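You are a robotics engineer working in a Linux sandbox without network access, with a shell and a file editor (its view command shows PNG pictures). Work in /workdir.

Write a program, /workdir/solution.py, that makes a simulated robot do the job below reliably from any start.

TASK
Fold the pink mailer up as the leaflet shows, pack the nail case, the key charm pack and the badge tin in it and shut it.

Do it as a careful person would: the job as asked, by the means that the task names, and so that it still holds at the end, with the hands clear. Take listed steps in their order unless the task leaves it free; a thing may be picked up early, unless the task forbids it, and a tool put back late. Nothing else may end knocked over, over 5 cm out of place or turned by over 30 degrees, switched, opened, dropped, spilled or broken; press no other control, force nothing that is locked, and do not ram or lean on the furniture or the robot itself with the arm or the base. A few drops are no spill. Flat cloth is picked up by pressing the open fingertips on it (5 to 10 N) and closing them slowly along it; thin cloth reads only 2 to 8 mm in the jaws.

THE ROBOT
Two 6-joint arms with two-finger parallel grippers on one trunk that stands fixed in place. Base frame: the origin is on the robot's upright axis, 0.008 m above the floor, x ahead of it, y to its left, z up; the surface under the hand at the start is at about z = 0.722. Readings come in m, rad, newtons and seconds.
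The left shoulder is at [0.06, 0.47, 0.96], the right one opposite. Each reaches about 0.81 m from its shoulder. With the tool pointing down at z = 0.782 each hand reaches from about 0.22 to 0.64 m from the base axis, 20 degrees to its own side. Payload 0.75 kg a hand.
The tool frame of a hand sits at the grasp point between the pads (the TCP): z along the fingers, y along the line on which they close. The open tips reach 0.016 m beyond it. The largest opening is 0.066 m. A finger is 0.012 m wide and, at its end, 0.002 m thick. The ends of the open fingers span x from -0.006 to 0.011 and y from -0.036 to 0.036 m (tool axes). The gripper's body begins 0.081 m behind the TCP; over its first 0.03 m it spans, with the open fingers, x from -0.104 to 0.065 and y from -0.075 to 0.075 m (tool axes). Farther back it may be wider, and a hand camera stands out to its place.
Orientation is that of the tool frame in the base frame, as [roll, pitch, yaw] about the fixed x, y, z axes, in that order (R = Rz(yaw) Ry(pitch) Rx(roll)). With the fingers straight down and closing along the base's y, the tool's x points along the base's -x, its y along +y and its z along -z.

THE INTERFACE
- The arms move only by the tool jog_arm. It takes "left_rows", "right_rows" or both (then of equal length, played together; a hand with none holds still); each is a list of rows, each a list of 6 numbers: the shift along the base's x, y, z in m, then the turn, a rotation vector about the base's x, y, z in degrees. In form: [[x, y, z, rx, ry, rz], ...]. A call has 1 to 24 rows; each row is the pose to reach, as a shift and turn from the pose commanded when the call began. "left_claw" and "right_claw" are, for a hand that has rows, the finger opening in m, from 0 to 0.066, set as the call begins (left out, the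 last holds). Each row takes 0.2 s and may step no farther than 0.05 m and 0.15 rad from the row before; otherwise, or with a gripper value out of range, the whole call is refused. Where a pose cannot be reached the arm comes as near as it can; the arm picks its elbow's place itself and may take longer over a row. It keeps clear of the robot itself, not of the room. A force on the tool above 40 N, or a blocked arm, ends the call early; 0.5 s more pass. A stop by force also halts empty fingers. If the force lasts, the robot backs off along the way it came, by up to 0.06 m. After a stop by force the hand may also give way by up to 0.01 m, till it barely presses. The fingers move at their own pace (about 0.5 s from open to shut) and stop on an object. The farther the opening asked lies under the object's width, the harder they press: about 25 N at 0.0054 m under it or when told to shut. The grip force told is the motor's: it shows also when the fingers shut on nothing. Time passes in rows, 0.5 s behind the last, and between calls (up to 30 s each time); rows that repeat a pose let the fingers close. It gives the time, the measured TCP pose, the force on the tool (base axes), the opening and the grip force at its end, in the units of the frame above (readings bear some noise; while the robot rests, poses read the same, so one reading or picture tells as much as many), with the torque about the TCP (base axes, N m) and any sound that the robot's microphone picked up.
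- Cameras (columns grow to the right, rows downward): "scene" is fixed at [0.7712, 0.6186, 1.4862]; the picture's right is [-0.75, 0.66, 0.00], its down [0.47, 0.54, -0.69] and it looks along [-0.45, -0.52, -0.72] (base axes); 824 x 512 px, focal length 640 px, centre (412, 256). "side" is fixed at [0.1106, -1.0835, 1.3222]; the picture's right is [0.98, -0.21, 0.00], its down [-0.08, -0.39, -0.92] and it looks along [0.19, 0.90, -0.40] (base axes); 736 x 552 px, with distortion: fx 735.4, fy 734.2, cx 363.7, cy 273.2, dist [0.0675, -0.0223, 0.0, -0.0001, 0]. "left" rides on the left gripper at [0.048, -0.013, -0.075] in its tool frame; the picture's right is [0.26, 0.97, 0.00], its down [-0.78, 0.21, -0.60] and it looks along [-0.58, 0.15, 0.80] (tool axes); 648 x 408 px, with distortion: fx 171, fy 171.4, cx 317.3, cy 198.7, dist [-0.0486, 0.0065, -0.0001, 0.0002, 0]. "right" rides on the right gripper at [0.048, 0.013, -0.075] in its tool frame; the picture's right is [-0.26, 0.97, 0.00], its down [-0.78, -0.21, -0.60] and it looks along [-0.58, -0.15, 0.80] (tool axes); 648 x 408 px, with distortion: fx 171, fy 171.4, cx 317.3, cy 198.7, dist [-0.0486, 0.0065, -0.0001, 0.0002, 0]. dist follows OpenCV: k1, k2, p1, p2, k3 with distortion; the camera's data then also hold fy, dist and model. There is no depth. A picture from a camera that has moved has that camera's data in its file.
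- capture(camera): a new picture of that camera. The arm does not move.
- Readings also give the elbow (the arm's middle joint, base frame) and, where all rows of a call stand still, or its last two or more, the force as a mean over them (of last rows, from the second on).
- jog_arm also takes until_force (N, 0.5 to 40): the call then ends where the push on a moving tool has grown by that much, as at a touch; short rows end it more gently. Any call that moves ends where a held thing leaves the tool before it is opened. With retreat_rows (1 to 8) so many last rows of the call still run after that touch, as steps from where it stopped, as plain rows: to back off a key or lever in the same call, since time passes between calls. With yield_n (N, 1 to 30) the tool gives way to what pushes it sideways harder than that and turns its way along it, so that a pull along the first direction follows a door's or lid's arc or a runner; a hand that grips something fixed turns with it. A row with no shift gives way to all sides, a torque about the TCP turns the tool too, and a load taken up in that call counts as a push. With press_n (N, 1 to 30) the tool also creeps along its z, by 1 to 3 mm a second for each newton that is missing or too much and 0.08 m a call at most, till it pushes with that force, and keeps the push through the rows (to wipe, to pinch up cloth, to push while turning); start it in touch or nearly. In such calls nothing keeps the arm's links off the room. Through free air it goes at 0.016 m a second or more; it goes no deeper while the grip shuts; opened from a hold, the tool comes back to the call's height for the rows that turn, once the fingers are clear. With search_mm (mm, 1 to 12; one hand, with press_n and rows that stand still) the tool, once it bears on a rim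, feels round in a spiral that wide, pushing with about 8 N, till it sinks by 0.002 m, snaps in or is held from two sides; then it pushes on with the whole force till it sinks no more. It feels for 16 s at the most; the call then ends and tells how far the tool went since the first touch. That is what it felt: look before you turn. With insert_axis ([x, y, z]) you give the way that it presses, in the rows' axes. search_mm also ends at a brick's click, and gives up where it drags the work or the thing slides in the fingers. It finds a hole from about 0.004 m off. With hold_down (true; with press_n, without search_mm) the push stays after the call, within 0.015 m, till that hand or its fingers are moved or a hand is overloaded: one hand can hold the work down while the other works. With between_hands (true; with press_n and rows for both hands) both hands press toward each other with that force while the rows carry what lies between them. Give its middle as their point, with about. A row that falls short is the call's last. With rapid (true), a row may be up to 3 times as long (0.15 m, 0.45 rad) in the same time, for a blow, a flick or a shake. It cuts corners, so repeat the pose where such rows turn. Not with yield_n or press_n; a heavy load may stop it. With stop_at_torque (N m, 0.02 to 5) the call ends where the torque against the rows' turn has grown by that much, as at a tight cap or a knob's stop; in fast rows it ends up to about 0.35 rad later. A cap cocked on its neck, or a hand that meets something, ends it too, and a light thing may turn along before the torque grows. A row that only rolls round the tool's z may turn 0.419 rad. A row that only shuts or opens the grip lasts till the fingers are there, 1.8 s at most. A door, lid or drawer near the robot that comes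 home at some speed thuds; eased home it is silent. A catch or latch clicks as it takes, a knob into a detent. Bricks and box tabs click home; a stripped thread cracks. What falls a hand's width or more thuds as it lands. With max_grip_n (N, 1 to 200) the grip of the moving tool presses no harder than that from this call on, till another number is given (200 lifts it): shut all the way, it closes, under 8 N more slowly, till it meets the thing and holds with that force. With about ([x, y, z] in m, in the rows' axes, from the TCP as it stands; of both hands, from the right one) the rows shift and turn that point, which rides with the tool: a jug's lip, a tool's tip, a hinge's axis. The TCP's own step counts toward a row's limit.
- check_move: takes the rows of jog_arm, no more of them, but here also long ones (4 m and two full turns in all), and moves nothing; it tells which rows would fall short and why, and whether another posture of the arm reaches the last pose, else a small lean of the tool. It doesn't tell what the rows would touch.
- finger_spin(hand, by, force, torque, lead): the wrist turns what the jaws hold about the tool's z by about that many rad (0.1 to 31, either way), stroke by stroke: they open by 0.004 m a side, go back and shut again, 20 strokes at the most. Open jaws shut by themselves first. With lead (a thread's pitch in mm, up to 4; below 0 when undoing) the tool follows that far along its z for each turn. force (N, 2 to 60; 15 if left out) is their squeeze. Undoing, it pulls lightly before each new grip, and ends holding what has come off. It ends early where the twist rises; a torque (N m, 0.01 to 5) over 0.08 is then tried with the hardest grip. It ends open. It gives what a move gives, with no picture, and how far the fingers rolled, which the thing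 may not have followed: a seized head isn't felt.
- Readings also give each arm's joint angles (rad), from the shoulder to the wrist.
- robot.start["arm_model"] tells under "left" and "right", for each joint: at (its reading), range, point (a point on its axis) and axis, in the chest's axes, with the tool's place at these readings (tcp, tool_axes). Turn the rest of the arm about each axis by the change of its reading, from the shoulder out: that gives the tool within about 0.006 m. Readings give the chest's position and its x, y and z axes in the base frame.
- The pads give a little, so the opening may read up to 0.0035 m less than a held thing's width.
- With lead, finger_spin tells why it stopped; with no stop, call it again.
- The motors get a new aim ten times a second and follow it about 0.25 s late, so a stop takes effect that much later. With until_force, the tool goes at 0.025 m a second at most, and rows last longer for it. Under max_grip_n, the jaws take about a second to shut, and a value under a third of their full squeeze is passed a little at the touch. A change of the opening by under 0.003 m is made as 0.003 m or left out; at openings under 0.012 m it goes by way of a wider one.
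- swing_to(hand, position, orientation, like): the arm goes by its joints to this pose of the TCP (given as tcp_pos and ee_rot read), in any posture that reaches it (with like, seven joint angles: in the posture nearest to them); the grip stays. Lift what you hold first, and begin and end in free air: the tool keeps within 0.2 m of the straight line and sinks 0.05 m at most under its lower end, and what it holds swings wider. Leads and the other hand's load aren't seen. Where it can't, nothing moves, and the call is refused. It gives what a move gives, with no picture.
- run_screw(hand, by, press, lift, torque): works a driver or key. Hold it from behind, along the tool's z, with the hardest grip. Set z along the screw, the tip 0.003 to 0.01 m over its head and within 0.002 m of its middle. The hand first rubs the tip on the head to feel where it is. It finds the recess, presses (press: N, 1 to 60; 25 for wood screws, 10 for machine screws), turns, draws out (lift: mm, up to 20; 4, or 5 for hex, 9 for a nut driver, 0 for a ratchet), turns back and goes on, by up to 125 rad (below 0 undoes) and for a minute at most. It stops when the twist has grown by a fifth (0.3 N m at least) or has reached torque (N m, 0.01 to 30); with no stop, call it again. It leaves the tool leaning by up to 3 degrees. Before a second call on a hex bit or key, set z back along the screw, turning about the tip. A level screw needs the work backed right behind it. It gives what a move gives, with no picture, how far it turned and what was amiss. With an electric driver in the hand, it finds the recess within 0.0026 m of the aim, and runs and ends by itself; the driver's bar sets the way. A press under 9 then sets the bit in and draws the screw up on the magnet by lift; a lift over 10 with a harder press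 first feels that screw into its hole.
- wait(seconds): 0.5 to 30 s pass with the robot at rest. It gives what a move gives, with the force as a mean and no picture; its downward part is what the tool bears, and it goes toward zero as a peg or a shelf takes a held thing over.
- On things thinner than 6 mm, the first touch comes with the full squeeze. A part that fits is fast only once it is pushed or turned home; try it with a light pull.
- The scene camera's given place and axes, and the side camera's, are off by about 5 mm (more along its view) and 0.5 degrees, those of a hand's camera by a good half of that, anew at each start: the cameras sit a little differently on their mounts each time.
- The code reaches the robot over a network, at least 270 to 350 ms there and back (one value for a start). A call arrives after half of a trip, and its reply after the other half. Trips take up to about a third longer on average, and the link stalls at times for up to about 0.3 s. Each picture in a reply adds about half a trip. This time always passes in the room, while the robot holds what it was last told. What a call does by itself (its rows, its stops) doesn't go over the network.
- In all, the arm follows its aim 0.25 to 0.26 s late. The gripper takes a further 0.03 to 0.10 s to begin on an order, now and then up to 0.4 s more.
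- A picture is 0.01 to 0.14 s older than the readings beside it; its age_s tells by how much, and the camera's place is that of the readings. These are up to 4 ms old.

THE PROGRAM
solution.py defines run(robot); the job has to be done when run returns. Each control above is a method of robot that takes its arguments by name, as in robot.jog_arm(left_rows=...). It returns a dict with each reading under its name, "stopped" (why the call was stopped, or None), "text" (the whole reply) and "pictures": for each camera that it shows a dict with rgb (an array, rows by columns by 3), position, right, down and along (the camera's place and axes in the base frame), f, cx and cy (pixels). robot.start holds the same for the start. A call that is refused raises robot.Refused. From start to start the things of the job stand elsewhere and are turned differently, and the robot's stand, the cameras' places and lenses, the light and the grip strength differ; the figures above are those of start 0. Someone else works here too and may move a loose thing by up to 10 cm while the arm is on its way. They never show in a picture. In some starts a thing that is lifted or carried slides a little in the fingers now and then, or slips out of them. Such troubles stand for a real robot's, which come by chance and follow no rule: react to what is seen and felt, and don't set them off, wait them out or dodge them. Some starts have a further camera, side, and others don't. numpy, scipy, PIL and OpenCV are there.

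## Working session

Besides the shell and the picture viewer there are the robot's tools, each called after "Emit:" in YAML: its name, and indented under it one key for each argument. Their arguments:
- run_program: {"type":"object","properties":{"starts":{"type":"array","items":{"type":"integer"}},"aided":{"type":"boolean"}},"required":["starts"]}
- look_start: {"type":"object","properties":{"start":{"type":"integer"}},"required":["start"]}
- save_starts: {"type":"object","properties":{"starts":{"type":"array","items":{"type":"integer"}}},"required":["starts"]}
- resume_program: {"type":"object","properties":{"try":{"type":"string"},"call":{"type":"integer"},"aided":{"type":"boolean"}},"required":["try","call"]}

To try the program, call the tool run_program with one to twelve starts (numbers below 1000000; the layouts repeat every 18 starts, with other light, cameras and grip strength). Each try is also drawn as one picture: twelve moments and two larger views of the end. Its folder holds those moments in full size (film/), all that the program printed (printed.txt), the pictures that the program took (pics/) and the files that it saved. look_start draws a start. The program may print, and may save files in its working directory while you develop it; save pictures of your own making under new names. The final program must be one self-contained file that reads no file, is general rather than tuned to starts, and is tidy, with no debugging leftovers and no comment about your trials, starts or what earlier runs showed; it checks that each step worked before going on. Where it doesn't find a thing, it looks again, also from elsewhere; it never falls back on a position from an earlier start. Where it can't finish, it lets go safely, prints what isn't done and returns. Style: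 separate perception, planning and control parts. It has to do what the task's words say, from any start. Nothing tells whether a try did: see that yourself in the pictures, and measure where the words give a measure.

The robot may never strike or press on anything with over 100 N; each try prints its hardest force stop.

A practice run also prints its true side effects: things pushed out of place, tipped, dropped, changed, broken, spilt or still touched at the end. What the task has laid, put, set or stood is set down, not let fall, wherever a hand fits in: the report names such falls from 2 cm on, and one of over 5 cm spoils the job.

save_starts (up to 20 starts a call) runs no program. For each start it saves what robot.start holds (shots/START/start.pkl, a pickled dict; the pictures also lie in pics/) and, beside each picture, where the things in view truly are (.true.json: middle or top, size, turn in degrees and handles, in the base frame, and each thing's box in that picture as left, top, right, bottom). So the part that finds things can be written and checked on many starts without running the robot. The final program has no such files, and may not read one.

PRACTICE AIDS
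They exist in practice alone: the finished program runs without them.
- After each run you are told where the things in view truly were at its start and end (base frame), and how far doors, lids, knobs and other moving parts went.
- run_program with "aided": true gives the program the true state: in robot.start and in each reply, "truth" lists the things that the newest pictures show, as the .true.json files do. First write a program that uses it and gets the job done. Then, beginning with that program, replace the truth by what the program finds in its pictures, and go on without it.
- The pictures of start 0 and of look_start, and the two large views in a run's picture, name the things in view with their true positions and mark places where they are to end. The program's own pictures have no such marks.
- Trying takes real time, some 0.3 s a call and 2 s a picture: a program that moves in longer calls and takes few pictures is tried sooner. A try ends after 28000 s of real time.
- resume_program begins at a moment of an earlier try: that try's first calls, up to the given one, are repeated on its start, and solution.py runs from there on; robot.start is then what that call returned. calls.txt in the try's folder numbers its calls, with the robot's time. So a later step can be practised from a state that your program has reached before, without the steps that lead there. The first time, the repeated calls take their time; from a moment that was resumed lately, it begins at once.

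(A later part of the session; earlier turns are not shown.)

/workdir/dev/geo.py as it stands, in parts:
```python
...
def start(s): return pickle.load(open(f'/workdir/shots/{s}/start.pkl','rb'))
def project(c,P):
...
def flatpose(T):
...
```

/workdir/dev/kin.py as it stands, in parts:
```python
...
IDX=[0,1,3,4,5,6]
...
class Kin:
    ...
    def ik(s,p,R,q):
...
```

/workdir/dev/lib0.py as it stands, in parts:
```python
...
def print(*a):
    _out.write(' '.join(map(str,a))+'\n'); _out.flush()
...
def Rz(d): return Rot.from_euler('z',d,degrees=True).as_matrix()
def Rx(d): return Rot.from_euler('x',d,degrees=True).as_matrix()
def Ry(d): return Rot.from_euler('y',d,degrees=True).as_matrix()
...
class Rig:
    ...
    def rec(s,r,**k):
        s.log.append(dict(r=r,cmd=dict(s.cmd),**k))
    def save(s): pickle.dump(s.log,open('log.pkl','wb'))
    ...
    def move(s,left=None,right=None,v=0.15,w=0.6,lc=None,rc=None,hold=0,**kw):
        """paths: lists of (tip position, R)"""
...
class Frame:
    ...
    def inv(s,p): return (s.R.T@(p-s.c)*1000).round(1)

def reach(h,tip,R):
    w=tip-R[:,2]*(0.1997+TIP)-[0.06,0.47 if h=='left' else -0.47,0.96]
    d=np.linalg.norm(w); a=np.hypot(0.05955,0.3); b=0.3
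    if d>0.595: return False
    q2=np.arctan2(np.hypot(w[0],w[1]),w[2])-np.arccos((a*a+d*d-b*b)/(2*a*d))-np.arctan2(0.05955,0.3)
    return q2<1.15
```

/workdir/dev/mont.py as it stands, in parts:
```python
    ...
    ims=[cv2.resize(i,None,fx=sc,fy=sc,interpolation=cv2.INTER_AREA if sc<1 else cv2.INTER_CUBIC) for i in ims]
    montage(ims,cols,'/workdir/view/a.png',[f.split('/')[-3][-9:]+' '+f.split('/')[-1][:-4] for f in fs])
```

```bash
cd /workdir; d=$(ls -d runs/* | tail -1); cat $d/out.txt; python3 -c "import matplotlib" ; cat > dev/a2.py <<'E'
import sys,pickle;sys.path.insert(0,'dev')
from kin import *
np.set_printoptions(precision=1,suppress=True,linewidth=200)
L=pickle.load(open(sys.argv[1]+'/log.pkl','rb'))
st=L[0]['r'];h='right'
K=Kin(st['arm_model'][h],np.array([0,0,.96]))
E=[e for e in L if 'seq' in e and h in e['seq']]
for e in E[25:25+72]:
    r=e['r']
    q=np.array(r[h+'_joint angles'])[IDX]
    pm,Rm=np.array(r[h+'_tcp_pos']),Rot.from_euler('xyz',r[h+'_ee_rot']).as_matrix()
    qc=K.ik(*e['cmd'][h],q)
    print((e['cmd'][h][0]-E[25]['cmd'][h][0])*1000,(pm-E[25]['cmd'][h][0])*1000,((q-qc)*1000).round().astype(int),r[h+'_ft_force'])
E
python3 dev/a2.py $d | tr -s ' '
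```

```text
[0. 0. 0.] [ -3.9 -5.7 -21.2] [-2 40 5 2 -8 -8] [13.4, 13.5, -8.5]
[ 0. 0. -1.5] [ -3.9 -5.7 -21.2] [-2 38 4 2 -5 -8] [12.1, 12.6, -6.2]
[ 0. 0. -3.] [ -4. -5.7 -21.2] [-2 35 4 2 -2 -8] [11.5, 12.3, -6.0]
[ 0. 0. -4.5] [ -3.7 -5.4 -21.2] [-2 32 3 2 0 -8] [11.3, 12.1, -4.9]
[ 0. 0. -6.] [ -3.2 -5. -21.2] [-2 29 2 2 -1 -8] [10.1, 9.0, -2.9]
[ 0. 0. -7.5] [ -2.8 -4.5 -21.2] [-2 27 2 2 -1 -8] [11.0, 10.1, -3.2]
[ 0. 0. -9.] [ -2.5 -4. -21.6] [-2 24 2 2 -2 -8] [10.1, 10.8, -2.5]
[ 0. 0. -10.5] [ -2.7 -4.1 -22.5] [-2 21 4 2 -3 -8] [9.8, 10.0, -1.6]
[ 0. 0. -9.] [ -2.7 -4.1 -22.5] [-2 24 4 2 -6 -8] [5.7, 5.0, -3.8]
[ 0. 0. -7.5] [ -2.9 -4.4 -22.5] [-2 27 5 2 -8 -8] [6.6, 5.7, -4.0]
[ 0. 0. -6.] [ -3.1 -4.5 -22.5] [-2 29 5 2 -9 -8] [8.0, 8.4, -5.2]
[ 0. 0. -4.5] [ -3.9 -5.7 -22.1] [-2 32 6 2 -5 -8] [4.5, 3.8, -6.1]
[ 0. 0. -3.] [ -4.4 -6.2 -22.1] [-2 35 7 2 -6 -8] [6.5, 7.5, -7.1]
[ 0. 0. -1.5] [ -4.4 -6.4 -22.3] [-2 38 7 2 -9 -8] [10.2, 10.4, -8.5]
[0. 0. 0.] [ -5.1 -6.9 -21.6] [-2 40 8 2 -7 -8] [8.2, 8.2, -8.1]
[0. 0. 1.5] [ -4.9 -6.9 -20.3] [-2 40 9 2 -7 -8] [8.8, 10.1, -8.4]
[0. 0. 3.] [ -5.1 -7. -18.5] [-2 39 9 2 -7 -8] [7.8, 8.7, -9.0]
[0. 0. 4.5] [ -5.3 -6.9 -17.5] [-2 39 10 2 -8 -8] [8.6, 9.9, -8.4]
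[0. 0. 6.] [ -5.2 -7.2 -16.1] [-2 39 11 2 -9 -8] [7.5, 7.0, -7.9]
[0. 0. 7.5] [ -5.2 -7.3 -14.4] [ -2 37 12 2 -10 -8] [8.8, 9.1, -7.1]
[0. 0. 9.] [ -5.5 -7.5 -13.2] [-2 39 13 2 -9 -8] [6.9, 6.9, -8.0]
[ 0. 0. 10.5] [ -5.8 -7.9 -13.2] [ -2 42 14 2 -10 -8] [2.8, 3.4, -8.2]
[0. 0. 9.] [ -5.8 -7.9 -13.2] [-2 39 13 2 -7 -8] [0.1, -0.9, -8.0]
[0. 0. 7.5] [ -5.8 -7.9 -13.2] [-2 36 12 2 -3 -8] [-0.2, -0.4, -5.4]
[0. 0. 6.] [ -5.8 -7.9 -13.2] [-2 34 11 2 0 -8] [1.1, -0.3, -5.3]
[0. 0. 4.5] [ -5.4 -7.4 -13.2] [-2 31 10 2 1 -8] [0.5, -0.3, -4.4]
[0. 0. 3.] [ -4.6 -6.7 -13.1] [-2 29 9 2 0 -8] [2.3, 2.5, -3.6]
[0. 0. 1.5] [ -4.2 -6.3 -13.2] [-2 26 9 2 0 -8] [3.4, 3.0, -3.2]
[0. 0. 0.] [ -4.1 -6.2 -13.2] [-2 23 8 2 2 -8] [-0.4, -1.0, -1.5]
[ 0. 0. -1.5] [ -3.5 -5.1 -13.2] [-2 21 7 2 0 -8] [2.6, 3.6, -1.9]
[ 0. 0. -3.] [ -2.9 -4.7 -13.5] [-2 18 7 2 -1 -8] [2.9, 2.4, -0.2]
[ 0. 0. -4.5] [ -2.5 -4.2 -13.5] [-2 15 6 2 0 -8] [1.8, 3.0, 0.1]
[ 0. 0. -6.] [ -1.6 -2.9 -13.4] [-2 12 5 2 -4 -8] [6.7, 6.5, 2.4]
[ 0. 0. -7.5] [ -1.4 -2.8 -13.4] [-2 10 5 2 -3 -8] [3.9, 4.0, 1.3]
[ 0. 0. -9.] [ -1.2 -2.5 -13.4] [-2 7 4 2 1 -8] [1.4, 1.1, 3.1]
[ 0. 0. -10.5] [ -0.5 -1.9 -13.3] [-2 4 4 2 -1 -8] [4.7, 5.7, 4.2]
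[ -1.5 0. -10.5] [ -2.2 -2.8 -14.9] [-3 7 5 2 -2 -8] [6.4, 5.7, 2.9]
[ -3. 0. -10.5] [ -3.2 -2.3 -15.2] [-4 10 -1 2 0 -7] [5.0, 5.0, 2.0]
[ -4.5 0. -10.5] [ -4.7 -2.3 -16.3] [-4 13 -1 2 2 -8] [7.4, 6.7, 1.7]
[ -6. 0. -10.5] [ -7. -3.3 -18.4] [-4 16 2 2 -1 -9] [8.2, 8.0, 1.2]
[ -7.5 0. -10.5] [ -8.8 -4.5 -20.1] [ -6 19 4 2 -1 -11] [9.4, 10.0, 0.3]
[ -9. 0. -10.5] [-10.5 -4.5 -21.5] [ -4 21 3 2 -1 -10] [9.9, 9.2, -1.6]
[-10.5 0. -10.5] [-12.1 -3.9 -22.1] [-3 24 0 2 0 -9] [9.7, 10.1, -1.6]
[ -9. 0. -10.5] [-12.2 -3.9 -22.1] [-1 21 5 2 -4 -7] [3.1, 3.3, -1.4]
[ -7.5 0. -10.5] [-12.3 -4. -22.1] [ 1 19 11 2 -5 -4] [-5.1, -4.9, -1.7]
[ -6. 0. -10.5] [-11.9 -4.5 -21.6] [ 3 16 14 2 -6 -2] [-9.7, -8.7, -1.3]
[ -4.5 0. -10.5] [-11.2 -5.2 -21.7] [ 3 13 20 2 -7 -1] [-8.0, -9.0, -1.2]
[ -3. 0. -10.5] [ -8.7 -5.2 -20.3] [ 1 10 20 2 -6 -2] [-9.4, -10.2, -0.7]
[ -1.5 0. -10.5] [ -7.5 -4.9 -19.2] [ 3 7 21 2 -7 -2] [-10.6, -11.5, -0.1]
[ 0. 0. -10.5] [ -5.3 -4.3 -18. ] [ 1 4 23 2 -8 -1] [-10.7, -11.8, 1.2]
[ 1.5 0. -10.5] [ -3.3 -4.8 -16.5] [ 0 1 23 2 -9 -4] [-11.1, -12.0, 1.1]
[ 3. 0. -10.5] [ -1.8 -3. -14.5] [ 3 -2 20 2 -8 -1] [-13.3, -14.0, 2.9]
[ 4.5 0. -10.5] [ 0.3 -3.4 -14.7] [ 1 -2 21 2 -9 -3] [-14.1, -14.2, 2.8]
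[ 6. 0. -10.5] [ 1. -2.7 -13.9] [ 3 -5 22 2 -7 -1] [-13.1, -14.5, 2.2]
[ 7.5 0. -10.5] [ 2.9 -3.1 -14. ] [ 2 -4 20 2 -8 -2] [-13.3, -14.7, 3.1]
[ 9. 0. -10.5] [ 4.6 -2.8 -14. ] [ 2 -4 19 2 -8 -1] [-14.1, -14.4, 2.5]
[ 10.5 0. -10.5] [ 5.7 -3.2 -14.8] [ 2 -3 23 2 -11 -3] [-13.6, -13.8, 2.9]
[ 9. 0. -10.5] [ 5.7 -3.2 -14.8] [-1 0 17 2 -8 -5] [-11.9, -12.7, 2.6]
[ 7.5 0. -10.5] [ 5.7 -3.2 -14.8] [-3 3 11 2 -5 -8] [-2.8, -3.4, 3.6]
[ 6. 0. -10.5] [ 5.3 -2.9 -14.8] [ -4 6 6 2 -2 -10] [-1.2, -2.2, 2.4]
[ 4.5 0. -10.5] [ 4.5 -1.9 -14.8] [-4 9 0 2 1 -8] [6.4, 7.0, 2.5]
[ 3. 0. -10.5] [ 2.5 -2.6 -16.8] [-2 12 1 2 -1 -8] [7.3, 6.5, 1.6]
[ 1.5 0. -10.5] [ 0.2 -3.8 -19.3] [ -4 15 6 2 -4 -10] [8.3, 7.2, 0.2]
[ 0. 0. -10.5] [ -1.2 -3.4 -19.6] [-4 18 2 2 -1 -8] [8.8, 7.0, -0.8]
[ -1.5 0. -10.5] [ -3.7 -4.6 -21.7] [-4 21 3 2 0 -8] [10.2, 10.2, -1.4]
[ -3. 0. -10.5] [ -4.7 -4.3 -22.2] [-6 24 1 2 0 -9] [10.4, 10.2, -1.9]
[ -4.5 0. -10.5] [ -6.9 -5.6 -24.4] [ -4 27 5 2 -2 -10] [10.5, 11.7, -2.7]
[ -6. 0. -10.5] [ -8. -5.1 -25. ] [-4 30 0 2 -1 -9] [10.2, 10.4, -2.6]
[ -7.5 0. -10.5] [-10.2 -5.9 -26.7] [-6 33 2 2 -1 -9] [12.1, 13.0, -4.7]
[ -9. 0. -10.5] [-11.7 -5.4 -27.6] [ -4 35 0 2 -1 -10] [11.7, 12.7, -4.7]
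[-10.5 0. -10.5] [-14.1 -6.7 -29.1] [-4 38 2 2 -1 -9] [13.9, 14.8, -6.7]
[-10.5 -1.5 -10.5] [-15.2 -7.7 -30.5] [-2 39 3 2 -2 -7] [13.3, 15.9, -7.4]Traceback (most recent call last):
  File "<string>", line 1, in <module>
    import matplotlib
ModuleNotFoundError: No module named 'matplotlib'
```

```bash
cd /workdir && mkdir -p src && cat > src/10_kin.py <<'E'
import numpy as np
import cv2
from scipy.spatial.transform import Rotation

# ----------------------------------------------------------------------------
# Geometry and arm kinematics
# ----------------------------------------------------------------------------

MM = 1e-3
HANDS = ("left", "right")
SIDE = {"left": 1, "right": -1}
DOWN = np.diag([-1.0, 1.0, -1.0])
TIP = 0.016
UPPER_ARM = (0.05955, 0.3)
FOREARM = 0.3
WRIST_TO_TCP = 0.1997
JOINT_LOW = np.array([-3.05, -1.81, 0.035, -3.05, -1.83, -3.05])
JOINT_HIGH = np.array([3.05, 1.221, 3.10, 3.05, 2.19, 3.05])


def rot(axis, angle):
    """Rotation matrix about the x (0), y (1) or z (2) axis; the angle is in rad."""
    c, s = np.cos(angle), np.sin(angle)
    if axis == 0:
        return np.array([[1, 0, 0], [0, c, -s], [0, s, c]])
    if axis == 1:
        return np.array([[c, 0, s], [0, 1, 0], [-s, 0, c]])
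    return np.array([[c, -s, 0], [s, c, 0], [0, 0, 1]])


def rx(degrees):
    return rot(0, np.radians(degrees))


def ry(degrees):
    return rot(1, np.radians(degrees))


def rz(degrees):
    return rot(2, np.radians(degrees))


def exp_rot(vector):
    return cv2.Rodrigues(np.asarray(vector, float))[0]


def log_rot(matrix):
    return cv2.Rodrigues(np.ascontiguousarray(matrix, float))[0].ravel()


def shoulder(hand):
    return np.array([0.06, 0.47 * SIDE[hand], 0.96])


def chain(hand, q):
    """Places of shoulder, elbow, wrist and TCP, the six joint axes and the tool's axes."""
    r1 = rot(2, q[0])
    r2 = r1 @ rot(1, q[1])
    r3 = r2 @ rot(1, q[2])
    r4 = r3 @ rot(2, q[3])
    r5 = r4 @ rot(1, q[4])
    base = shoulder(hand)
    elbow = base + r2 @ [UPPER_ARM[0], 0, UPPER_ARM[1]]
    wrist = elbow + r3[:, 2] * FOREARM
    tcp = wrist + r5[:, 2] * WRIST_TO_TCP
    axes = np.array([r1[:, 2], r1[:, 1], r1[:, 1], r3[:, 2], r4[:, 1], r5[:, 2]])
    return np.array([base, elbow, wrist, tcp]), axes, r5 @ rot(2, q[5])


def forward(hand, q):
    points, _, tool = chain(hand, q)
    return points[3], tool


def jacobian(hand, q):
    points, axes, _ = chain(hand, q)
    return np.vstack([np.cross(axes, points[3] - points[[0, 0, 1, 2, 2, 2]]).T, axes.T])


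def inverse(hand, tcp, tool):
    """Joint angles for a TCP pose, elbow up and wrist bent forward; None beyond reach."""
    wrist = tcp - tool[:, 2] * WRIST_TO_TCP - shoulder(hand)
    upper, bend = np.hypot(*UPPER_ARM), np.arctan2(*UPPER_ARM)
    span = np.linalg.norm(wrist)
    if not 0.05 < span < upper + FOREARM - 1e-4:
        return None
    q1 = np.arctan2(wrist[1], wrist[0])
    lift = np.arccos((upper ** 2 + span ** 2 - FOREARM ** 2) / (2 * upper * span))
    q2 = np.arctan2(np.hypot(wrist[0], wrist[1]), wrist[2]) - lift - bend
    q3 = np.pi + bend - np.arccos((upper ** 2 + FOREARM ** 2 - span ** 2) / (2 * upper * FOREARM))
    m = (rot(2, q1) @ rot(1, q2 + q3)).T @ tool
    return np.array([q1, q2, q3, np.arctan2(m[1, 2], m[0, 2]), np.arccos(np.clip(m[2, 2], -1, 1)),
                     np.arctan2(m[2, 1], -m[2, 0])])

E
cat > dev/a3.py <<'E'
import sys,pickle
exec(open('src/10_kin.py').read())
from scipy.optimize import least_squares
np.set_printoptions(precision=2,suppress=True,linewidth=200)
def levers(h,q):
    P,A,R=chain(h,q)
    # gravity moment about each joint of unit masses at elbow, wrist, tcp, tcp-x
    pts=[P[1],P[2],P[3],P[2]+R[:,0]*0.2]
    o=P[[0,0,1,2,2,2]]
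    return np.array([[np.cross(p-o[j],[0,0,-1])@A[j] if (j<2 or (j==2 and k>0) or k>1) else 0 for k,p in enumerate(pts)] for j in range(6)])
D=[]
for ri,run in enumerate(sys.argv[1:]):
  L=pickle.load(open(run+'/log.pkl','rb'))
  for hi,h in enumerate(HANDS):
    E=[e for e in L if 'seq' in e and h in e['seq']]
    S=[]
    for e in E:
        r=e['r']
        if 'out of reach' in r['text']: break
        q=inverse(h,np.array(r[h+'_tcp_pos']),Rotation.from_euler('xyz',r[h+'_ee_rot']).as_matrix())
        Q=np.array([inverse(h,*c) for c in e['seq'][h]])
        S.append((q,Q,np.array([np.linalg.inv(jacobian(h,x))[:,:3] for x in Q]),np.array([levers(h,x) for x in Q]),jacobian(h,q)))
    D.append(S)
    print(q,r[h+'_joint angles'])
def model(x,S,dp):
    m=np.r_[x[0],x[1],1,x[2]];c=x[3:9];f0=x[9:15];f1=x[15:21]
    q=None;res=[]
    for qm,Q,Ji,Lv,J in S:
        for qc,ji,lv in zip(Q,Ji,Lv):
            g=lv@m
            mid=qc+ji@dp*1e-3+c*g*1e-3;b=(f0+f1*abs(g))*1e-3
            q=mid if q is None else np.clip(q,mid-b,mid+b)
        res.append(qm-q);q=qm
    return np.array(res)*1000
x0=np.r_[1,1,0,0,10,10,10,10,10,3,10,5,3,3,3,0,1,1,1,1,0]
for S in D:
    if len(S)<20: continue
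    f=lambda x:np.r_[model(x,S,x[21:]).ravel(),0.02*(x[:21]-x0)]
    o=least_squares(f,np.r_[x0,0,0,0],loss='soft_l1');x=o.x
    r=model(x,S,x[21:])
    print('m',x[:3],'c',x[3:9],'f0',x[9:15],'f1',x[15:21],'dp',x[21:]);print(' rms',r[:25].std(0),r[25:].std(0))
    e=np.array([s[4][:3]@a for s,a in zip(S,r)]);print(e[:25].std(0),e[25:].std(0))
E
python3 dev/a3.py runs/005_start11
```

```text
[-0.19 -0.24  1.98 -0.    1.42 -0.19] [0.187, -0.244, 0.0, 1.983, 0.003, 1.421, 0.183]
[0.79 0.12 1.63 0.   1.44 0.78] [0.785, 0.119, 0.0, 1.625, 0.003, 1.44, 0.782]
m [-11.78  21.68   1.51] c [-0.    3.39 -0.88  6.23 16.94 -7.93] f0 [  3.57 -11.72  12.64   7.08  14.56   3.58] f1 [  0.     3.56  -0.44 -24.25 -48.72   1.32] dp [-2.2   2.92  5.2 ]
 rms [2.65 4.53 7.3  6.49 7.39 7.82] [1.23 1.16 2.85 0.81 1.97 1.28]
[1.69 0.9  1.64] [0.54 0.56 0.69]
m [12.69 28.37  3.41] c [ -0.     1.43   0.06   1.95   3.65 -10.35] f0 [ 3.2  15.67 19.    5.36  0.5   7.97] f1 [ -0.     0.32  -1.3   -3.82   6.36 -25.31] dp [-0.9  -1.83  1.36]
 rms [2.42 3.78 7.01 3.08 5.99 5.07] [0.68 0.96 1.72 0.79 1.52 1.62]
[0.89 0.93 1.  ] [0.36 0.41 0.44]
```

```bash
cd /workdir && cat > src/20_model.py <<'E'

# ----------------------------------------------------------------------------
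# The mailer: a tree of flat panels. Its frame has u toward the lid, v to the
# left and z up from the table; lengths are in mm and angles in degrees.
# ----------------------------------------------------------------------------

CARD = 3.0
BASE_U, BASE_V = 59.0, 98.4
WALL = 63.0
EAR_V = 95.0
LID_V = 86.8
LID_U = BASE_U + WALL
TUCK_U = 236.4


def mirrored(half):
    """An outline that is symmetric in v, from its left half."""
    return list(half) + [(u, -v) for u, v in reversed(half)]


def mailer_panels():
    """name -> (parent, a point of the crease, its axis, outline in the flat blank)."""
    panels = {
        "base": (None, (0, 0), (0, 0), mirrored([(BASE_U, BASE_V), (-BASE_U, BASE_V)])),
        "front": ("base", (-BASE_U, 0), (0, 1),
                  mirrored([(-BASE_U, EAR_V), (-LID_U, EAR_V), (-LID_U, 10.5), (-114.6, 7.4), (-111.7, 2)])),
        "back": ("base", (BASE_U, 0), (0, -1), mirrored([(LID_U, EAR_V), (BASE_U, EAR_V)])),
        "lid": ("back", (LID_U, 0), (0, -1), mirrored([(TUCK_U, LID_V), (LID_U, LID_V)])),
        "tuck": ("lid", (TUCK_U, 0), (0, -1),
                 mirrored([(293, 64), (291.6, 71), (287.5, 77.5), (281, 81.6), (274, 83), (TUCK_U, 83)])),
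    }
    ear = [(62, EAR_V), (120.5, EAR_V), (117, 124), (103, 149.5), (66, 149.5), (62.5, 146)]
    wing = [(124, LID_V), (228.5, LID_V), (210, 141), (174, 141), (152, 128), (134, 111), (127, 99)]
    for hand, s in SIDE.items():
        def own(points, flip=1, s=s):
            return [(u * flip, v * s) for u, v in points][::s * flip]
        outer, top = BASE_V + WALL, BASE_V + WALL + 7
        panels.update({
            hand + " front ear": ("front", (0, s * EAR_V), (s, 0), own(ear, -1)),
            hand + " back ear": ("back", (0, s * EAR_V), (s, 0), own(ear)),
            hand + " wing": ("lid", (0, s * LID_V), (s, 0), own(wing)),
            hand + " outer": ("base", (0, s * BASE_V), (s, 0),
                              own([(-60, BASE_V), (60, BASE_V), (60, outer), (-60, outer)])),
            hand + " top": (hand + " outer", (0, s * outer), (s, 0),
                            own([(-56.5, outer), (56.5, outer), (56.5, top), (-56.5, top)])),
            hand + " inner": (hand + " top", (0, s * top), (s, 0),
                              own([(-56.5, top), (56.5, top), (53.5, 229), (-53.5, 229)])),
        })
    return panels


PANELS = mailer_panels()


def panel_frames(folds):
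    """name -> (R, t): takes a point of the flat blank (z from its mid-plane) to the mailer's frame."""
    frames = {"base": (np.eye(3), np.array([0, 0, CARD / 2]))}
    for name, (parent, point, axis, _) in PANELS.items():
        if parent:
            r, t = frames[parent]
            turn = rx(folds.get(name, 0) * axis[0]) if axis[0] else ry(folds.get(name, 0) * axis[1])
            crease = np.array([*point, 0.0])
            frames[name] = (r @ turn, t + r @ (crease - turn @ crease))
    return frames

E
cat > dev/flatfit.py <<'E'
import sys,pickle
exec(open('/workdir/src/10_kin.py').read());exec(open('/workdir/src/20_model.py').read())
sys.path.insert(0,'/workdir/dev')
from geo import project,flatpose,truth,rect
from scipy.ndimage import map_coordinates
def outline():
    P=[];N=[]
    polys=[np.array(p[3],np.float32) for p in PANELS.values()]
    for k,p in enumerate(polys):
        for a,b in zip(p,np.roll(p,-1,0)):
            L=np.linalg.norm(b-a);d=(b-a)/L;n=np.array([d[1],-d[0]])
            for t in np.arange(2.5,L-2,4):
                x=a+d*t
                if all(cv2.pointPolygonTest(q,tuple(map(float,x+n*e)),False)<0 for q in polys for e in (1,4,8)): P.append(x);N.append(n)
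    return np.array(P),np.array(N)
OP,ON=outline()
def pinkness(rgb):
    f=cv2.GaussianBlur(rgb.astype(np.float32),(0,0),0.7)
    return (f[...,0]-f[...,1]),f.max(2)
def fit(c,ctr,a,table):
    pk,lum=pinkness(c['rgb'])
    Rb=rot(2,a);o=np.r_[ctr[:2],table]
    P0=np.c_[OP,np.full(len(OP),3.)]*MM@Rb.T+o;N=np.c_[ON,np.zeros(len(ON))]@Rb.T
    c=dict(c);Rc=np.array([c['right'],c['down'],c['along']]).T;pc=np.array(c['position']);R0=Rc.copy();p0=pc.copy()
    for rad in (22,18,14,10,7,5,4,3,3):
        cam=lambda R,p:dict(c,right=R[:,0],down=R[:,1],along=R[:,2],position=p)
        P=P0.copy();P[:,2]-=0.0015*(((pc-P)*N).sum(1)>0)
        d=(P-pc)@Rc;ok=(d[:,2]>0.02)&(np.hypot(d[:,0],d[:,1])<2.3*d[:,2])
        P=P[ok];n3=N[ok]
        x=project(cam(Rc,pc),P);t=project(cam(Rc,pc),P+np.cross([0,0,1],n3)*1e-4)-x;t/=np.linalg.norm(t,axis=1)[:,None]
        n=np.c_[-t[:,1],t[:,0]];n*=np.sign((n*(project(cam(Rc,pc),P+n3*1e-4)-x)).sum(1))[:,None]
        s=np.arange(-rad-3,rad+3.01,0.5);X=x[:,None]+n[:,None]*s[None,:,None]-OFF
        pr=map_coordinates(pk,[X[...,1],X[...,0]],order=1,cval=np.nan);lu=map_coordinates(lum,[X[...,1],X[...,0]],order=1,cval=np.nan)
        g=np.nan_to_num(pr[:,4:-8]-pr[:,8:-4],nan=-99);k=g[:,1:-1].argmax(1)+1;i=np.arange(len(k))
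        good=(g[i,k]>12)&(lu[i,k+12]>0.45*lu[i,k])&(pr[i,k+12]<0.4*pr[i,k])&(pr[i,k]>15)
        den=g[i,k-1]-2*g[i,k]+g[i,k+1]
        r=s[k+6]+0.5*np.clip(0.5*(g[i,k-1]-g[i,k+1])/np.minimum(den,-1e-6),-1,1)
        J=np.zeros((len(P),6))
        for j in range(6):
            e=np.zeros(6);e[j]=1e-5
            J[:,j]=((project(cam(exp_rot(e[3:])@Rc,pc+e[:3]),P)-x)*n).sum(1)/1e-5
        J=J[good];r=r[good];dx=np.zeros(6);W=np.diag(1/np.r_[[.02]*3,[.1]*3]**2);cur=np.r_[pc-p0,log_rot(Rc@R0.T)]
        for it in range(6):
            sg=max(0.5,rad/5);w=1/(1+((r-J@dx)/sg)**2)**1.5/sg**2
            H=J.T@(J*w[:,None])+W;dx=np.linalg.solve(H,J.T@(w*r)-W@cur)
        pc=pc+dx[:3];Rc=exp_rot(dx[3:])@Rc
    return Rc,pc,np.median(abs(r-J@dx)),good.sum(),np.linalg.inv(H),cam(Rc,pc)
OFF=0.0
if __name__=='__main__':
    np.set_printoptions(precision=1,suppress=True,linewidth=200)
    for run in sys.argv[1:]:
        L=pickle.load(open(run+'/log.pkl','rb'))
        T={}
        for e in L: T.update({t['name']:t for t in e['r']['truth']})
        ctr,a=flatpose(T);out=[]
        for i,e in enumerate(L[1:],1):
            for h,c in e['r']['pictures'].items():
                if h not in HANDS: continue
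                Rc,pc,res,n,C,cf=fit(c,ctr,a,ctr[2]-.0015)
                out.append(dict(i=i,h=h,Rc=Rc,pc=pc,res=res,n=n,C=C,c={k:v for k,v in c.items() if k!='rgb'},r=e['last'],cf=cf,ctr=ctr,a=a))
        pickle.dump(out,open(run+'/fits.pkl','wb'))
E
python3 dev/flatfit.py runs/005_start11 runs/003_start8 runs/003_start3
cat > dev/a4.py <<'E'
import sys,pickle
exec(open('/workdir/src/10_kin.py').read())
np.set_printoptions(precision=1,suppress=True,linewidth=200)
for f in pickle.load(open(sys.argv[1]+'/fits.pkl','rb')):
    h=f['h'];c=f['c'];r=f['r']
    if h!=sys.argv[2]: continue
    R0=np.array([c['right'],c['down'],c['along']]).T;dR=f['Rc']@R0.T
    p=np.array(r[h+'_tcp_pos']);R=Rotation.from_euler('xyz',r[h+'_ee_rot']).as_matrix()
    tcp=f['pc']+dR@(p-c['position'])
    q=inverse(h,p,R);dq=np.linalg.solve(jacobian(h,q),np.r_[tcp-p,log_rot(dR)])
    print(f['i'],f"{f['res']:.2f}",f['n'],(tcp-p)*1000,np.degrees(R.T@log_rot(dR)),np.degrees(dq),q)
E
python3 dev/a4.py runs/005_start11 right | tr -s ' '
```

```text
174 0.25 196 [ 2.1 0.9 -0.4] [ 3.2 -3.3 -5.7] [ 1.5 1.1 -2. -4.7 1.6 -2.9] [ 0.9 0.9 1. -0. 1.3 0.9]
176 0.19 139 [ 2.2 -0.4 -0.5] [ 3.7 -2.7 -6.1] [ 1.5 0.7 -1.1 -4.7 0.9 -3. ] [0.7 0.7 1.2 0. 1.2 0.7]
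178 0.20 158 [ 2.3 -0.7 -0.6] [ 3.2 -2.6 -6.9] [ 1.5 0.5 -0.7 -4.7 0.6 -3. ] [ 0.8 0.6 1.6 -0. 1. 0.8]
180 0.17 122 [-10.6 -1.5 -10.3] [ 3.7 0.7 -7. ] [ 1.3 0.5 -0.2 -3.9 -0.2 -3.9] [0.7 0.7 1.6 1. 0.9 0. ]
182 0.24 197 [-2.2 1.5 -2.8] [ 2.1 -0.8 -8.2] [ 1.5 0.5 -0.5 -5.1 0.3 -2.4] [0.7 0.4 2. 0.2 0.5 0.5]
184 0.24 165 [3.8 3.7 1.7] [ 3.6 1.5 -6.2] [ 1.4 0.7 -1.3 -4.1 0.6 -3.2] [ 0.9 0.7 1.3 -0.2 1.2 -0.4]
186 0.17 235 [-2.4 -1.2 -7.5] [ 3.3 2.6 -6. ] [ 1.4 0.6 -0.7 -4.2 0.1 -3.3] [ 0.4 0.6 1.4 0.5 1.2 -0.5]
188 0.20 151 [-10.6 2.7 -7.4] [ 2.9 1.3 -7.7] [ 1.6 0.4 -0.4 -4.5 -0.2 -2.9] [ 0.6 0.4 2. 1.2 0.7 -0.1]
190 0.22 206 [-2.8 3.3 -2.2] [ 1.7 -0.4 -8.4] [ 1.5 0.4 -0.5 -5.4 0.2 -2.1] [0.7 0.3 2. 0.2 0.4 0.5]
192 0.16 92 [-9.5 1. -9.9] [ 3.2 1.6 -7. ] [ 1.2 0.7 -0.8 -4.3 0.4 -3.2] [ 0.7 0.8 1.4 1. 0.9 -0.1]
194 0.18 263 [ 4.2 -0.9 -0.3] [ 4.7 0.3 -5.6] [ 1.5 0.6 -1.1 -4.5 0.6 -3.1] [ 0.7 0.6 1.4 0. 1.3 -0. ]
196 0.24 204 [-0.5 -2.5 -4.6] [ 4.2 -1.2 -6.5] [ 1.5 0.6 -1. -4.7 0.7 -2.9] [0.7 0.6 1.5 0.3 1.1 0.5]
198 0.20 183 [ 0.8 -1.1 1.6] [ 2.4 -3.9 -4.9] [ 1.4 -0.5 1.2 -4.6 -0.7 -3.1] [ 0.9 0.9 0.7 -0.2 1.5 1. ]
200 0.22 173 [-0.7 1.4 -5.9] [ 0.5 3.3 -6.8] [ 1.4 1. -1.3 -3.7 0.6 -3.5] [ 0.5 0.7 1.5 0.3 1. -1.2]
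202 0.26 136 [-2.3 2.2 -2.8] [ 2.5 -1.6 -7.9] [ 1.7 0.3 -0.2 -5.2 -0.1 -2.1] [0.6 0.6 1.6 0.1 0.7 0.6]
204 0.21 180 [ 1. -0.2 -4.8] [ 2.8 3. -5.4] [ 1.4 0.9 -1.3 -4. 0.6 -3.2] [ 0.6 0.8 1.1 0.2 1.4 -0.7]
206 0.21 218 [-4. -2.4 -7.3] [ 4.4 -0.4 -6.3] [ 1.5 0.5 -0.7 -4.6 0.3 -3. ] [0.5 0.7 1.4 0.6 1.1 0.3]
208 0.23 211 [-11.4 5.8 -8.1] [-0.3 2.5 -7.7] [ 1.3 0.6 -0.1 -2.6 0.1 -5.1] [ 0.5 0.6 1.8 1.4 0.6 -1.2]
210 0.23 208 [ 2.7 -0.6 -1.7] [ 4.2 -1.7 -5.9] [ 1.5 0.7 -1.2 -4.7 0.8 -3. ] [0.8 0.6 1.3 0.1 1.3 0.5]
212 0.15 162 [-9.4 6. -5.2] [-0.9 1.6 -8.1] [ 1.4 0.5 -0.3 -2.8 0.1 -4.6] [ 0.6 0.6 1.8 1.1 0.5 -1.6]
214 0.32 192 [ 1.1 -0.3 -3.8] [ 4.7 0.8 -5. ] [ 1.5 1. -2. -4.6 1.1 -2.7] [ 0.7 1. 0.9 0.2 1.5 -0. ]
216 0.13 193 [-8.7 2. -9.2] [-1.2 3.7 -6.5] [ 1.3 0.9 -0.8 -3.6 0.4 -3.8] [ 0.3 0.4 1.9 1.1 1. -1.6]
218 0.19 154 [5.6 1.8 0.9] [ 2.9 -3.4 -6.9] [ 1.4 0.4 -0.2 -5. -0.4 -2.9] [ 0.9 0.6 1.6 -0.3 1. 0.8]
220 0.25 112 [-3.9 1.9 -6.1] [ 3.3 -0.5 -7.1] [ 1.5 0.9 -1.4 -5.1 0.8 -2.2] [0.8 0.8 1.2 0.4 0.8 0.4]
229 0.20 118 [ 1.7 0.2 -0.6] [ 3.1 -2.7 -6.9] [ 1.5 0.6 -1. -4.8 0.9 -2.9] [0.8 0.7 1.4 0. 1. 0.8]
237 0.18 116 [ 2. -0.1 -0.5] [ 3.1 -2.7 -6.9] [ 1.5 0.6 -1. -4.7 0.9 -3. ] [0.8 0.7 1.4 0. 1. 0.8]
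245 0.19 120 [ 2.3 -0. -0.4] [ 3.2 -2.8 -6.8] [ 1.5 0.6 -1. -4.7 1. -2.9] [0.8 0.7 1.4 0. 1. 0.8]
253 0.18 119 [ 1.8 -0.1 -0.5] [ 3.1 -2.7 -6.9] [ 1.5 0.5 -0.9 -4.7 0.9 -3. ] [0.8 0.7 1.4 0. 1. 0.8]
261 0.20 122 [ 1.7 -0.1 -0.4] [ 3. -2.6 -7. ] [ 1.4 0.5 -0.8 -4.6 0.8 -3.1] [0.8 0.7 1.4 0. 1. 0.8]
269 0.15 119 [ 1.9 0.2 -0.5] [ 3. -2.7 -7. ] [ 1.5 0.6 -1. -4.7 0.9 -2.9] [0.9 0.7 1.5 0. 1. 0.9]
277 0.18 120 [ 1.8 0.1 -0.6] [ 3. -2.7 -7. ] [ 1.5 0.6 -1. -4.7 0.9 -2.9] [0.8 0.7 1.4 0. 1. 0.8]
285 0.24 118 [ 1.7 0.3 -0.6] [ 3.1 -2.6 -6.9] [ 1.5 0.6 -1. -4.7 0.9 -2.9] [0.8 0.7 1.4 0. 1. 0.8]
293 0.17 120 [ 1.9 0.3 -0.4] [ 3. -2.6 -6.9] [ 1.5 0.6 -1.1 -4.7 1. -3. ] [0.8 0.7 1.4 0. 1. 0.8]
301 0.15 112 [ 2.1 0.1 -0.4] [ 3. -2.7 -7. ] [ 1.5 0.6 -1. -4.8 1. -2.9] [0.9 0.7 1.5 0. 1. 0.9]
309 0.17 124 [ 1.9 0.1 -0.5] [ 3. -2.7 -7. ] [ 1.5 0.5 -1. -4.8 0.9 -2.8] [0.8 0.7 1.5 0. 1. 0.8]
317 0.18 116 [ 2. 0.1 -0.6] [ 3. -2.7 -7. ] [ 1.5 0.6 -1. -4.8 0.9 -2.9] [0.9 0.7 1.5 0. 1. 0.9]
325 0.20 127 [ 2. 0.4 -0.5] [ 3. -2.7 -6.9] [ 1.5 0.6 -1.1 -4.7 1. -2.9] [0.9 0.7 1.4 0. 1. 0.9]
333 0.20 118 [ 1.7 0.5 -0.6] [ 3. -2.7 -7. ] [ 1.5 0.6 -1. -4.7 1. -2.9] [0.9 0.7 1.5 0. 1. 0.9]
341 0.21 124 [ 1.7 -0.2 -0.3] [ 3. -2.7 -7. ] [ 1.5 0.5 -0.8 -4.8 0.9 -2.8] [0.9 0.7 1.5 0. 1. 0.8]
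```

```bash
cd /workdir && cat > dev/a5.py <<'E'
import sys,pickle
exec(open('/workdir/src/10_kin.py').read())
from scipy.optimize import least_squares
np.set_printoptions(precision=2,suppress=True,linewidth=220)
def grav(h,q):
    P,A,R=chain(h,q);o=P[[0,0,1,2,2,2]]
    pts=[(P[1],0.8,1),(P[2],0.5,2),(P[2]+R[:,2]*0.09-R[:,0]*0.01,0.7,5)]
    return np.array([sum(m*9.8*np.cross(p-o[j],[0,0,-1])@A[j] for p,m,top in pts if j<=top) for j in range(6)])
for run in sys.argv[1:]:
  Fs=pickle.load(open(run+'/fits.pkl','rb'))
  for h in HANDS:
    F=[f for f in Fs if f['h']==h and f['res']<0.4 and f['n']>90][:26]
    D=[]
    for f in F:
        c=f['c'];r=f['r'];p=np.array(r[h+'_tcp_pos']);R=Rotation.from_euler('xyz',r[h+'_ee_rot']).as_matrix()
        R0=Rotation.from_matrix(np.array([c['right'],c['down'],c['along']]).T).as_matrix()
        q=inverse(h,p,R)
        D.append((q,R.T@R0,R.T@(c['position']-p),grav(h,q),f))
    def res(x,mode):
        o=[]
        for q,Rm,pm,g,f in D:
            dq=np.radians(x[:6]+x[12:18]*g*(mode>0)+x[22:28]*np.tanh(g/0.05)*(mode>1))
            p,R=forward(h,q+dq)
            pc=p+R@(pm+x[6:9]*MM);Rc=R@exp_rot(np.radians(x[9:12]))@Rm
            Z=rz(x[21]);pt=Z@(f['pc']-f['ctr'])+f['ctr']+x[18:21]*MM;Rt=Z@f['Rc']
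            dR=Rt@Rc.T
            o.append(np.r_[(pt+dR@(p-pc)-p)*1000,np.degrees(log_rot(dR))])
        return np.array(o)
    sig=np.r_[[3]*6,[3]*3,[.4]*3,[.5]*6,.5,.5,.5,.1,[.5]*6]
    for mode in (0,1,2):
        s=least_squares(lambda x:np.r_[(res(x,mode)/[.5,.5,.5,.15,.15,.15]).ravel(),x/sig],np.zeros(28),loss='soft_l1')
        x=s.x;print(run[-7:],h,len(F),mode,'rms',np.sqrt((res(x,mode)**2).mean(0)),'off',x[:6],'cam',x[6:12],'sag',x[12:18] if mode else '',x[22:] if mode>1 else '')
E
python3 dev/a5.py runs/005_start11 runs/003_start8 runs/003_start3 | tr -s ' '
```

```text
start11 left 26 0 rms [0.66 0.49 1.14 0.19 0.1 0.14] off [ 0.55 -0.32 0.41 -2.04 -1.74 1.41] cam [ 2.78 0.22 -5.92 0.02 0.02 0.01] sag 
start11 left 26 1 rms [0.65 0.48 1.17 0.19 0.1 0.14] off [ 0.56 -0.23 0.13 -2.03 -1.76 1.42] cam [ 2.76 0.23 -6.01 0.03 0.02 0.01] sag [ 0. -0.01 0.1 0. -0.18 -0.09] 
start11 left 26 2 rms [0.64 0.47 1.17 0.19 0.11 0.14] off [ 0.55 -0.22 0.12 -2.04 -1.78 1.39] cam [ 2.76 0.25 -6.03 0.02 0.02 0.01] sag [ 0. -0.02 0.11 -0.03 -0.09 -0. ] [-0. -0.01 0. -0. -0.03 -0.14]
start11 right 26 0 rms [0.42 0.63 0.64 0.16 0.14 0.1 ] off [ 1.38 0.44 -0.39 -4.18 0.47 -3.31] cam [-0.11 -1.39 -0.59 0.26 -0.47 -0.02] sag 
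start11 right 26 1 rms [0.43 0.61 0.61 0.17 0.14 0.1 ] off [ 1.4 0.6 -0.3 -4.18 0.48 -3.31] cam [-0.14 -1.36 -0.61 0.27 -0.46 -0.02] sag [-0. -0.01 -0.07 -0.13 0. -0.03] 
start11 right 26 2 rms [0.43 0.6 0.6 0.17 0.14 0.1 ] off [ 1.41 0.6 -0.31 -4.18 0.47 -3.3 ] cam [-0.14 -1.36 -0.66 0.26 -0.45 -0.02] sag [-0. -0.01 -0.06 0.06 -0.06 -0.01] [-0. 0.02 -0.01 -0.06 0.01 -0.05]
_start8 left 22 0 rms [0.67 0.67 0.8 0.12 0.16 0.08] off [ 1.22 -0.12 -0.12 -4.31 -0.14 -2.75] cam [ 1.71 1.98 0.29 0.16 -0.46 -0.08] sag 
_start8 left 22 1 rms [0.65 0.67 0.82 0.12 0.16 0.07] off [ 1.23 -0.24 -0.13 -4.3 -0.17 -2.74] cam [ 1.81 2.01 0.2 0.14 -0.43 -0.08] sag [-0. 0.01 0.01 -0.19 -0.16 -0.01] 
_start8 left 22 2 rms [0.62 0.65 0.83 0.12 0.16 0.08] off [ 1.22 -0.19 -0.18 -4.3 -0.19 -2.76] cam [ 1.79 2.01 0.1 0.13 -0.42 -0.08] sag [ 0. 0.01 0.03 -0.03 -0.12 0. ] [ 0. -0.01 -0. -0.06 -0.02 -0.07]Traceback (most recent call last):
  File "/workdir/dev/a5.py", line 18, in <module>
    D.append((q,R.T@R0,R.T@(c['position']-p),grav(h,q),f))
                                             ~~~~^^^^^
  File "/workdir/dev/a5.py", line 6, in grav
    P,A,R=chain(h,q);o=P[[0,0,1,2,2,2]]
          ~~~~~^^^^^
  File "<string>", line 57, in chain
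TypeError: 'NoneType' object is not subscriptable
```

```bash
cd /workdir && cat > dev/ortho.py <<'E'
import sys;sys.path.insert(0,'dev')
from flatfit import *
res=0.0003;u=(-0.135,0.305);v=(-0.24,0.24)
acc=0;W=0
for run in ['runs/005_start11','runs/003_start8','runs/003_start3']:
  Fs=pickle.load(open(run+'/fits.pkl','rb'))
  for h in HANDS:
    for f in [f for f in Fs if f['h']==h and f['res']<0.3 and f['n']>110][:24]:
        c=f['cf'];ctr=f['ctr'];a=f['a']
        U,V=np.meshgrid(np.arange(u[1],u[0],-res),np.arange(v[1],v[0]-1e-9,-res),indexing='ij')
        P=np.stack([ctr[0]+U*np.cos(a)-V*np.sin(a),ctr[1]+U*np.sin(a)+V*np.cos(a),U*0+ctr[2]+.0015],-1)
        m=project(c,P).astype(np.float32);d=P-c['position'];z=d@c['along'];r=np.linalg.norm(d,axis=2)
        rgb=c['rgb'].astype(np.float32);pk=rgb[...,0]-rgb[...,1];ref=np.median(rgb[pk>35],0)
        dark=cv2.morphologyEx((rgb.max(2)<0.42*ref[0]).astype(np.uint8),cv2.MORPH_OPEN,np.ones((13,13),np.uint8));ok=1-cv2.dilate(dark,np.ones((41,41),np.uint8));ok[200:]=0
        im=cv2.remap(rgb/ref*[230,150,165],m[...,0],m[...,1],cv2.INTER_LINEAR)
        w=cv2.remap(ok.astype(np.float32),m[...,0],m[...,1],cv2.INTER_LINEAR)*(z>0.42*r)*(-d[...,2]/r)**4/r**4
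        acc=acc+im*w[...,None];W=W+w
acc=acc+acc[:,::-1];W=W+W[:,::-1]
im=np.clip(acc/(W[...,None]+1e-9),0,255).astype(np.uint8)[...,::-1].copy()
cv2.imwrite('view/ortho.png',im)
E
cat > dev/ortho2.py <<'E'
import sys;sys.path.insert(0,'dev')
from flatfit import *
im=cv2.imread('view/ortho.png')
for p in PANELS.values():
    for a,b in p[3]: cv2.circle(im,(round((240-b)/.3),round((305-a)/.3)),2,(255,0,0),-1)
im=np.ascontiguousarray(im[:,:820].transpose(1,0,2)[:,::-1])
for a in range(-120,301,20): cv2.putText(im,str(a),(im.shape[1]-1-round((305-a)/.3),815),0,.4,(0,0,0));cv2.line(im,(im.shape[1]-1-round((305-a)/.3),790),(im.shape[1]-1-round((305-a)/.3),805),(0,0,0))
cv2.imwrite('view/a.png',im);print(im.shape)
E
python3 dev/ortho.py; python3 dev/ortho2.py
```

```text
(820, 1467, 3)/workdir/dev/ortho.py:12: RuntimeWarning: overflow encountered in cast
  m=project(c,P).astype(np.float32);d=P-c['position'];z=d@c['along'];r=np.linalg.norm(d,axis=2)
```

View /workdir/view/a.png

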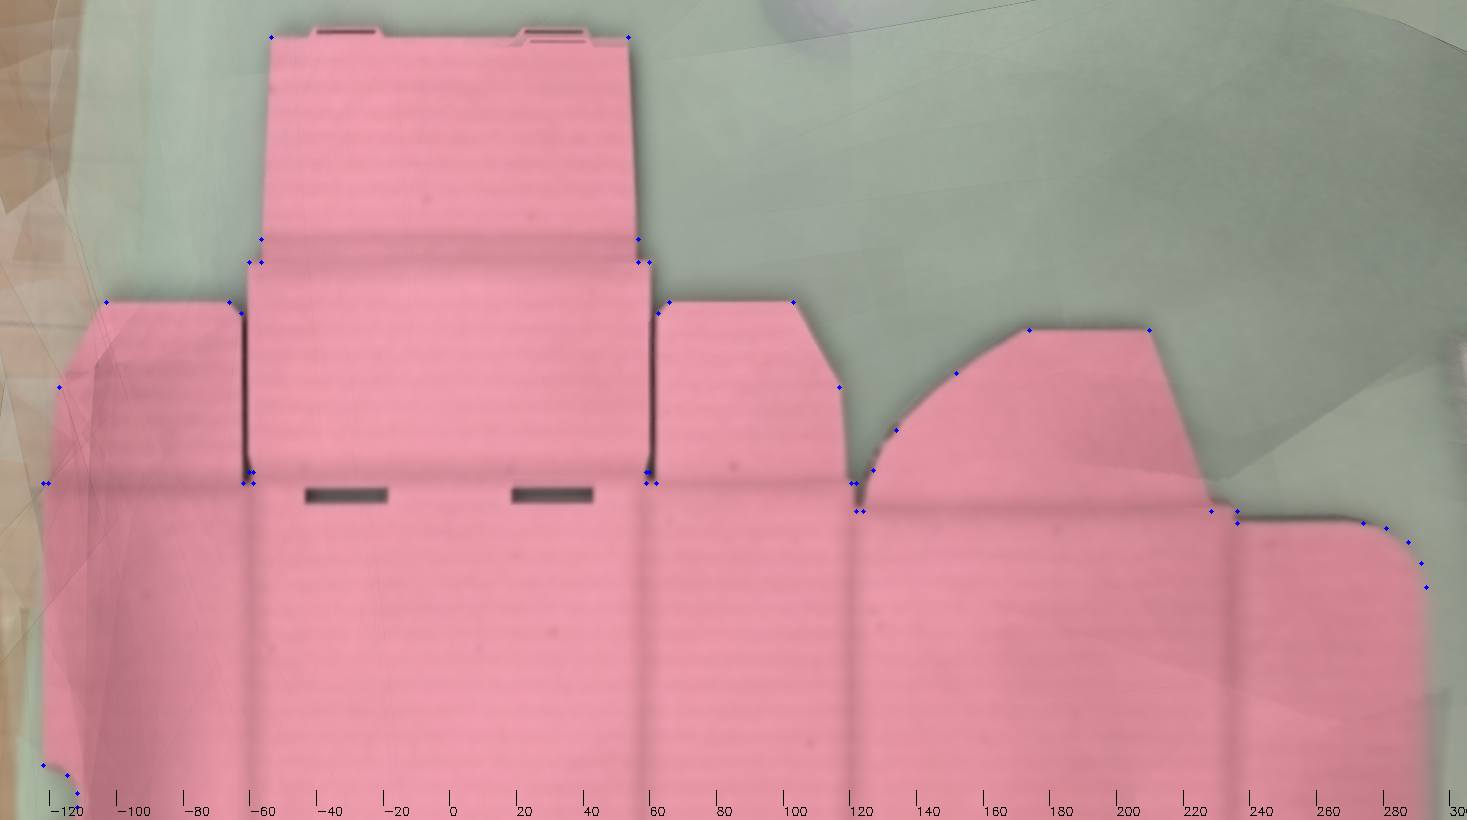

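```bash
cd /workdir && python3 - <<'E'
s=open('src/20_model.py').read()
s=s.replace("(120.5, EAR_V)","(119.5, EAR_V)").replace("(174, 141), (152, 128), (134, 111), (127, 99)","(171.5, 141), (152, 128), (134, 111), (129.5, 104), (125.5, 95)")
s=s.replace("(281, 81.6), (274, 83), (TUCK_U, 83)","(281, 82), (274, 83.8), (TUCK_U, 83.8)").replace("[(-60, BASE_V), (60, BASE_V), (60, outer), (-60, outer)]","[(-60.4, BASE_V), (60.4, BASE_V), (60.4, outer), (-60.4, outer)]")
open('src/20_model.py','w').write(s)
E
cat > dev/e4.py <<'E'
def run(robot):
    g=Rig(robot)
    rng=np.random.default_rng(int(robot.start['left_tcp_pos'][0]*10000))
    try:
        st={}
        for h,sg in (('left',1),('right',-1)):
            p=np.array([0.36,sg*0.22,0.98])
            g.r=robot.swing_to(hand=h,position=list(p),orientation=[np.pi,0,np.pi]); g.cmd[h]=(p,DOWN); g.rec(g.r); print(g.r['text'])
            st[h]=np.array([0.36,0.22,0.9,0,0,0])
        lo=np.array([.3,.16,.85,-50,-15,-80]);hi=np.array([.45,.35,.98,0,20,30])
        for i in range(90):
            a={}
            for h,sg in (('left',1),('right',-1)):
                while True:
                    x=np.clip(st[h]+rng.normal(size=6)*np.r_[.03,.03,.03,np.array([10,10,20])*(i%2)]*[1.5,1,0.3][i%3],lo,hi)
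                    R=Rx(x[3]*sg)@Ry(x[4])@Rz(x[5]*sg*-1)@DOWN;p=x[:3]*[1,sg,1]
                    if reach(h,p,R): break
                st[h]=x;a[h]=(p,R)
            g.move(**a,v=[0.04,0.15][i//45],w=[0.3,0.6][i//45])
    finally: g.save()
E
cat dev/lib0.py dev/e4.py > solution.py
```

```text
(no output)
```

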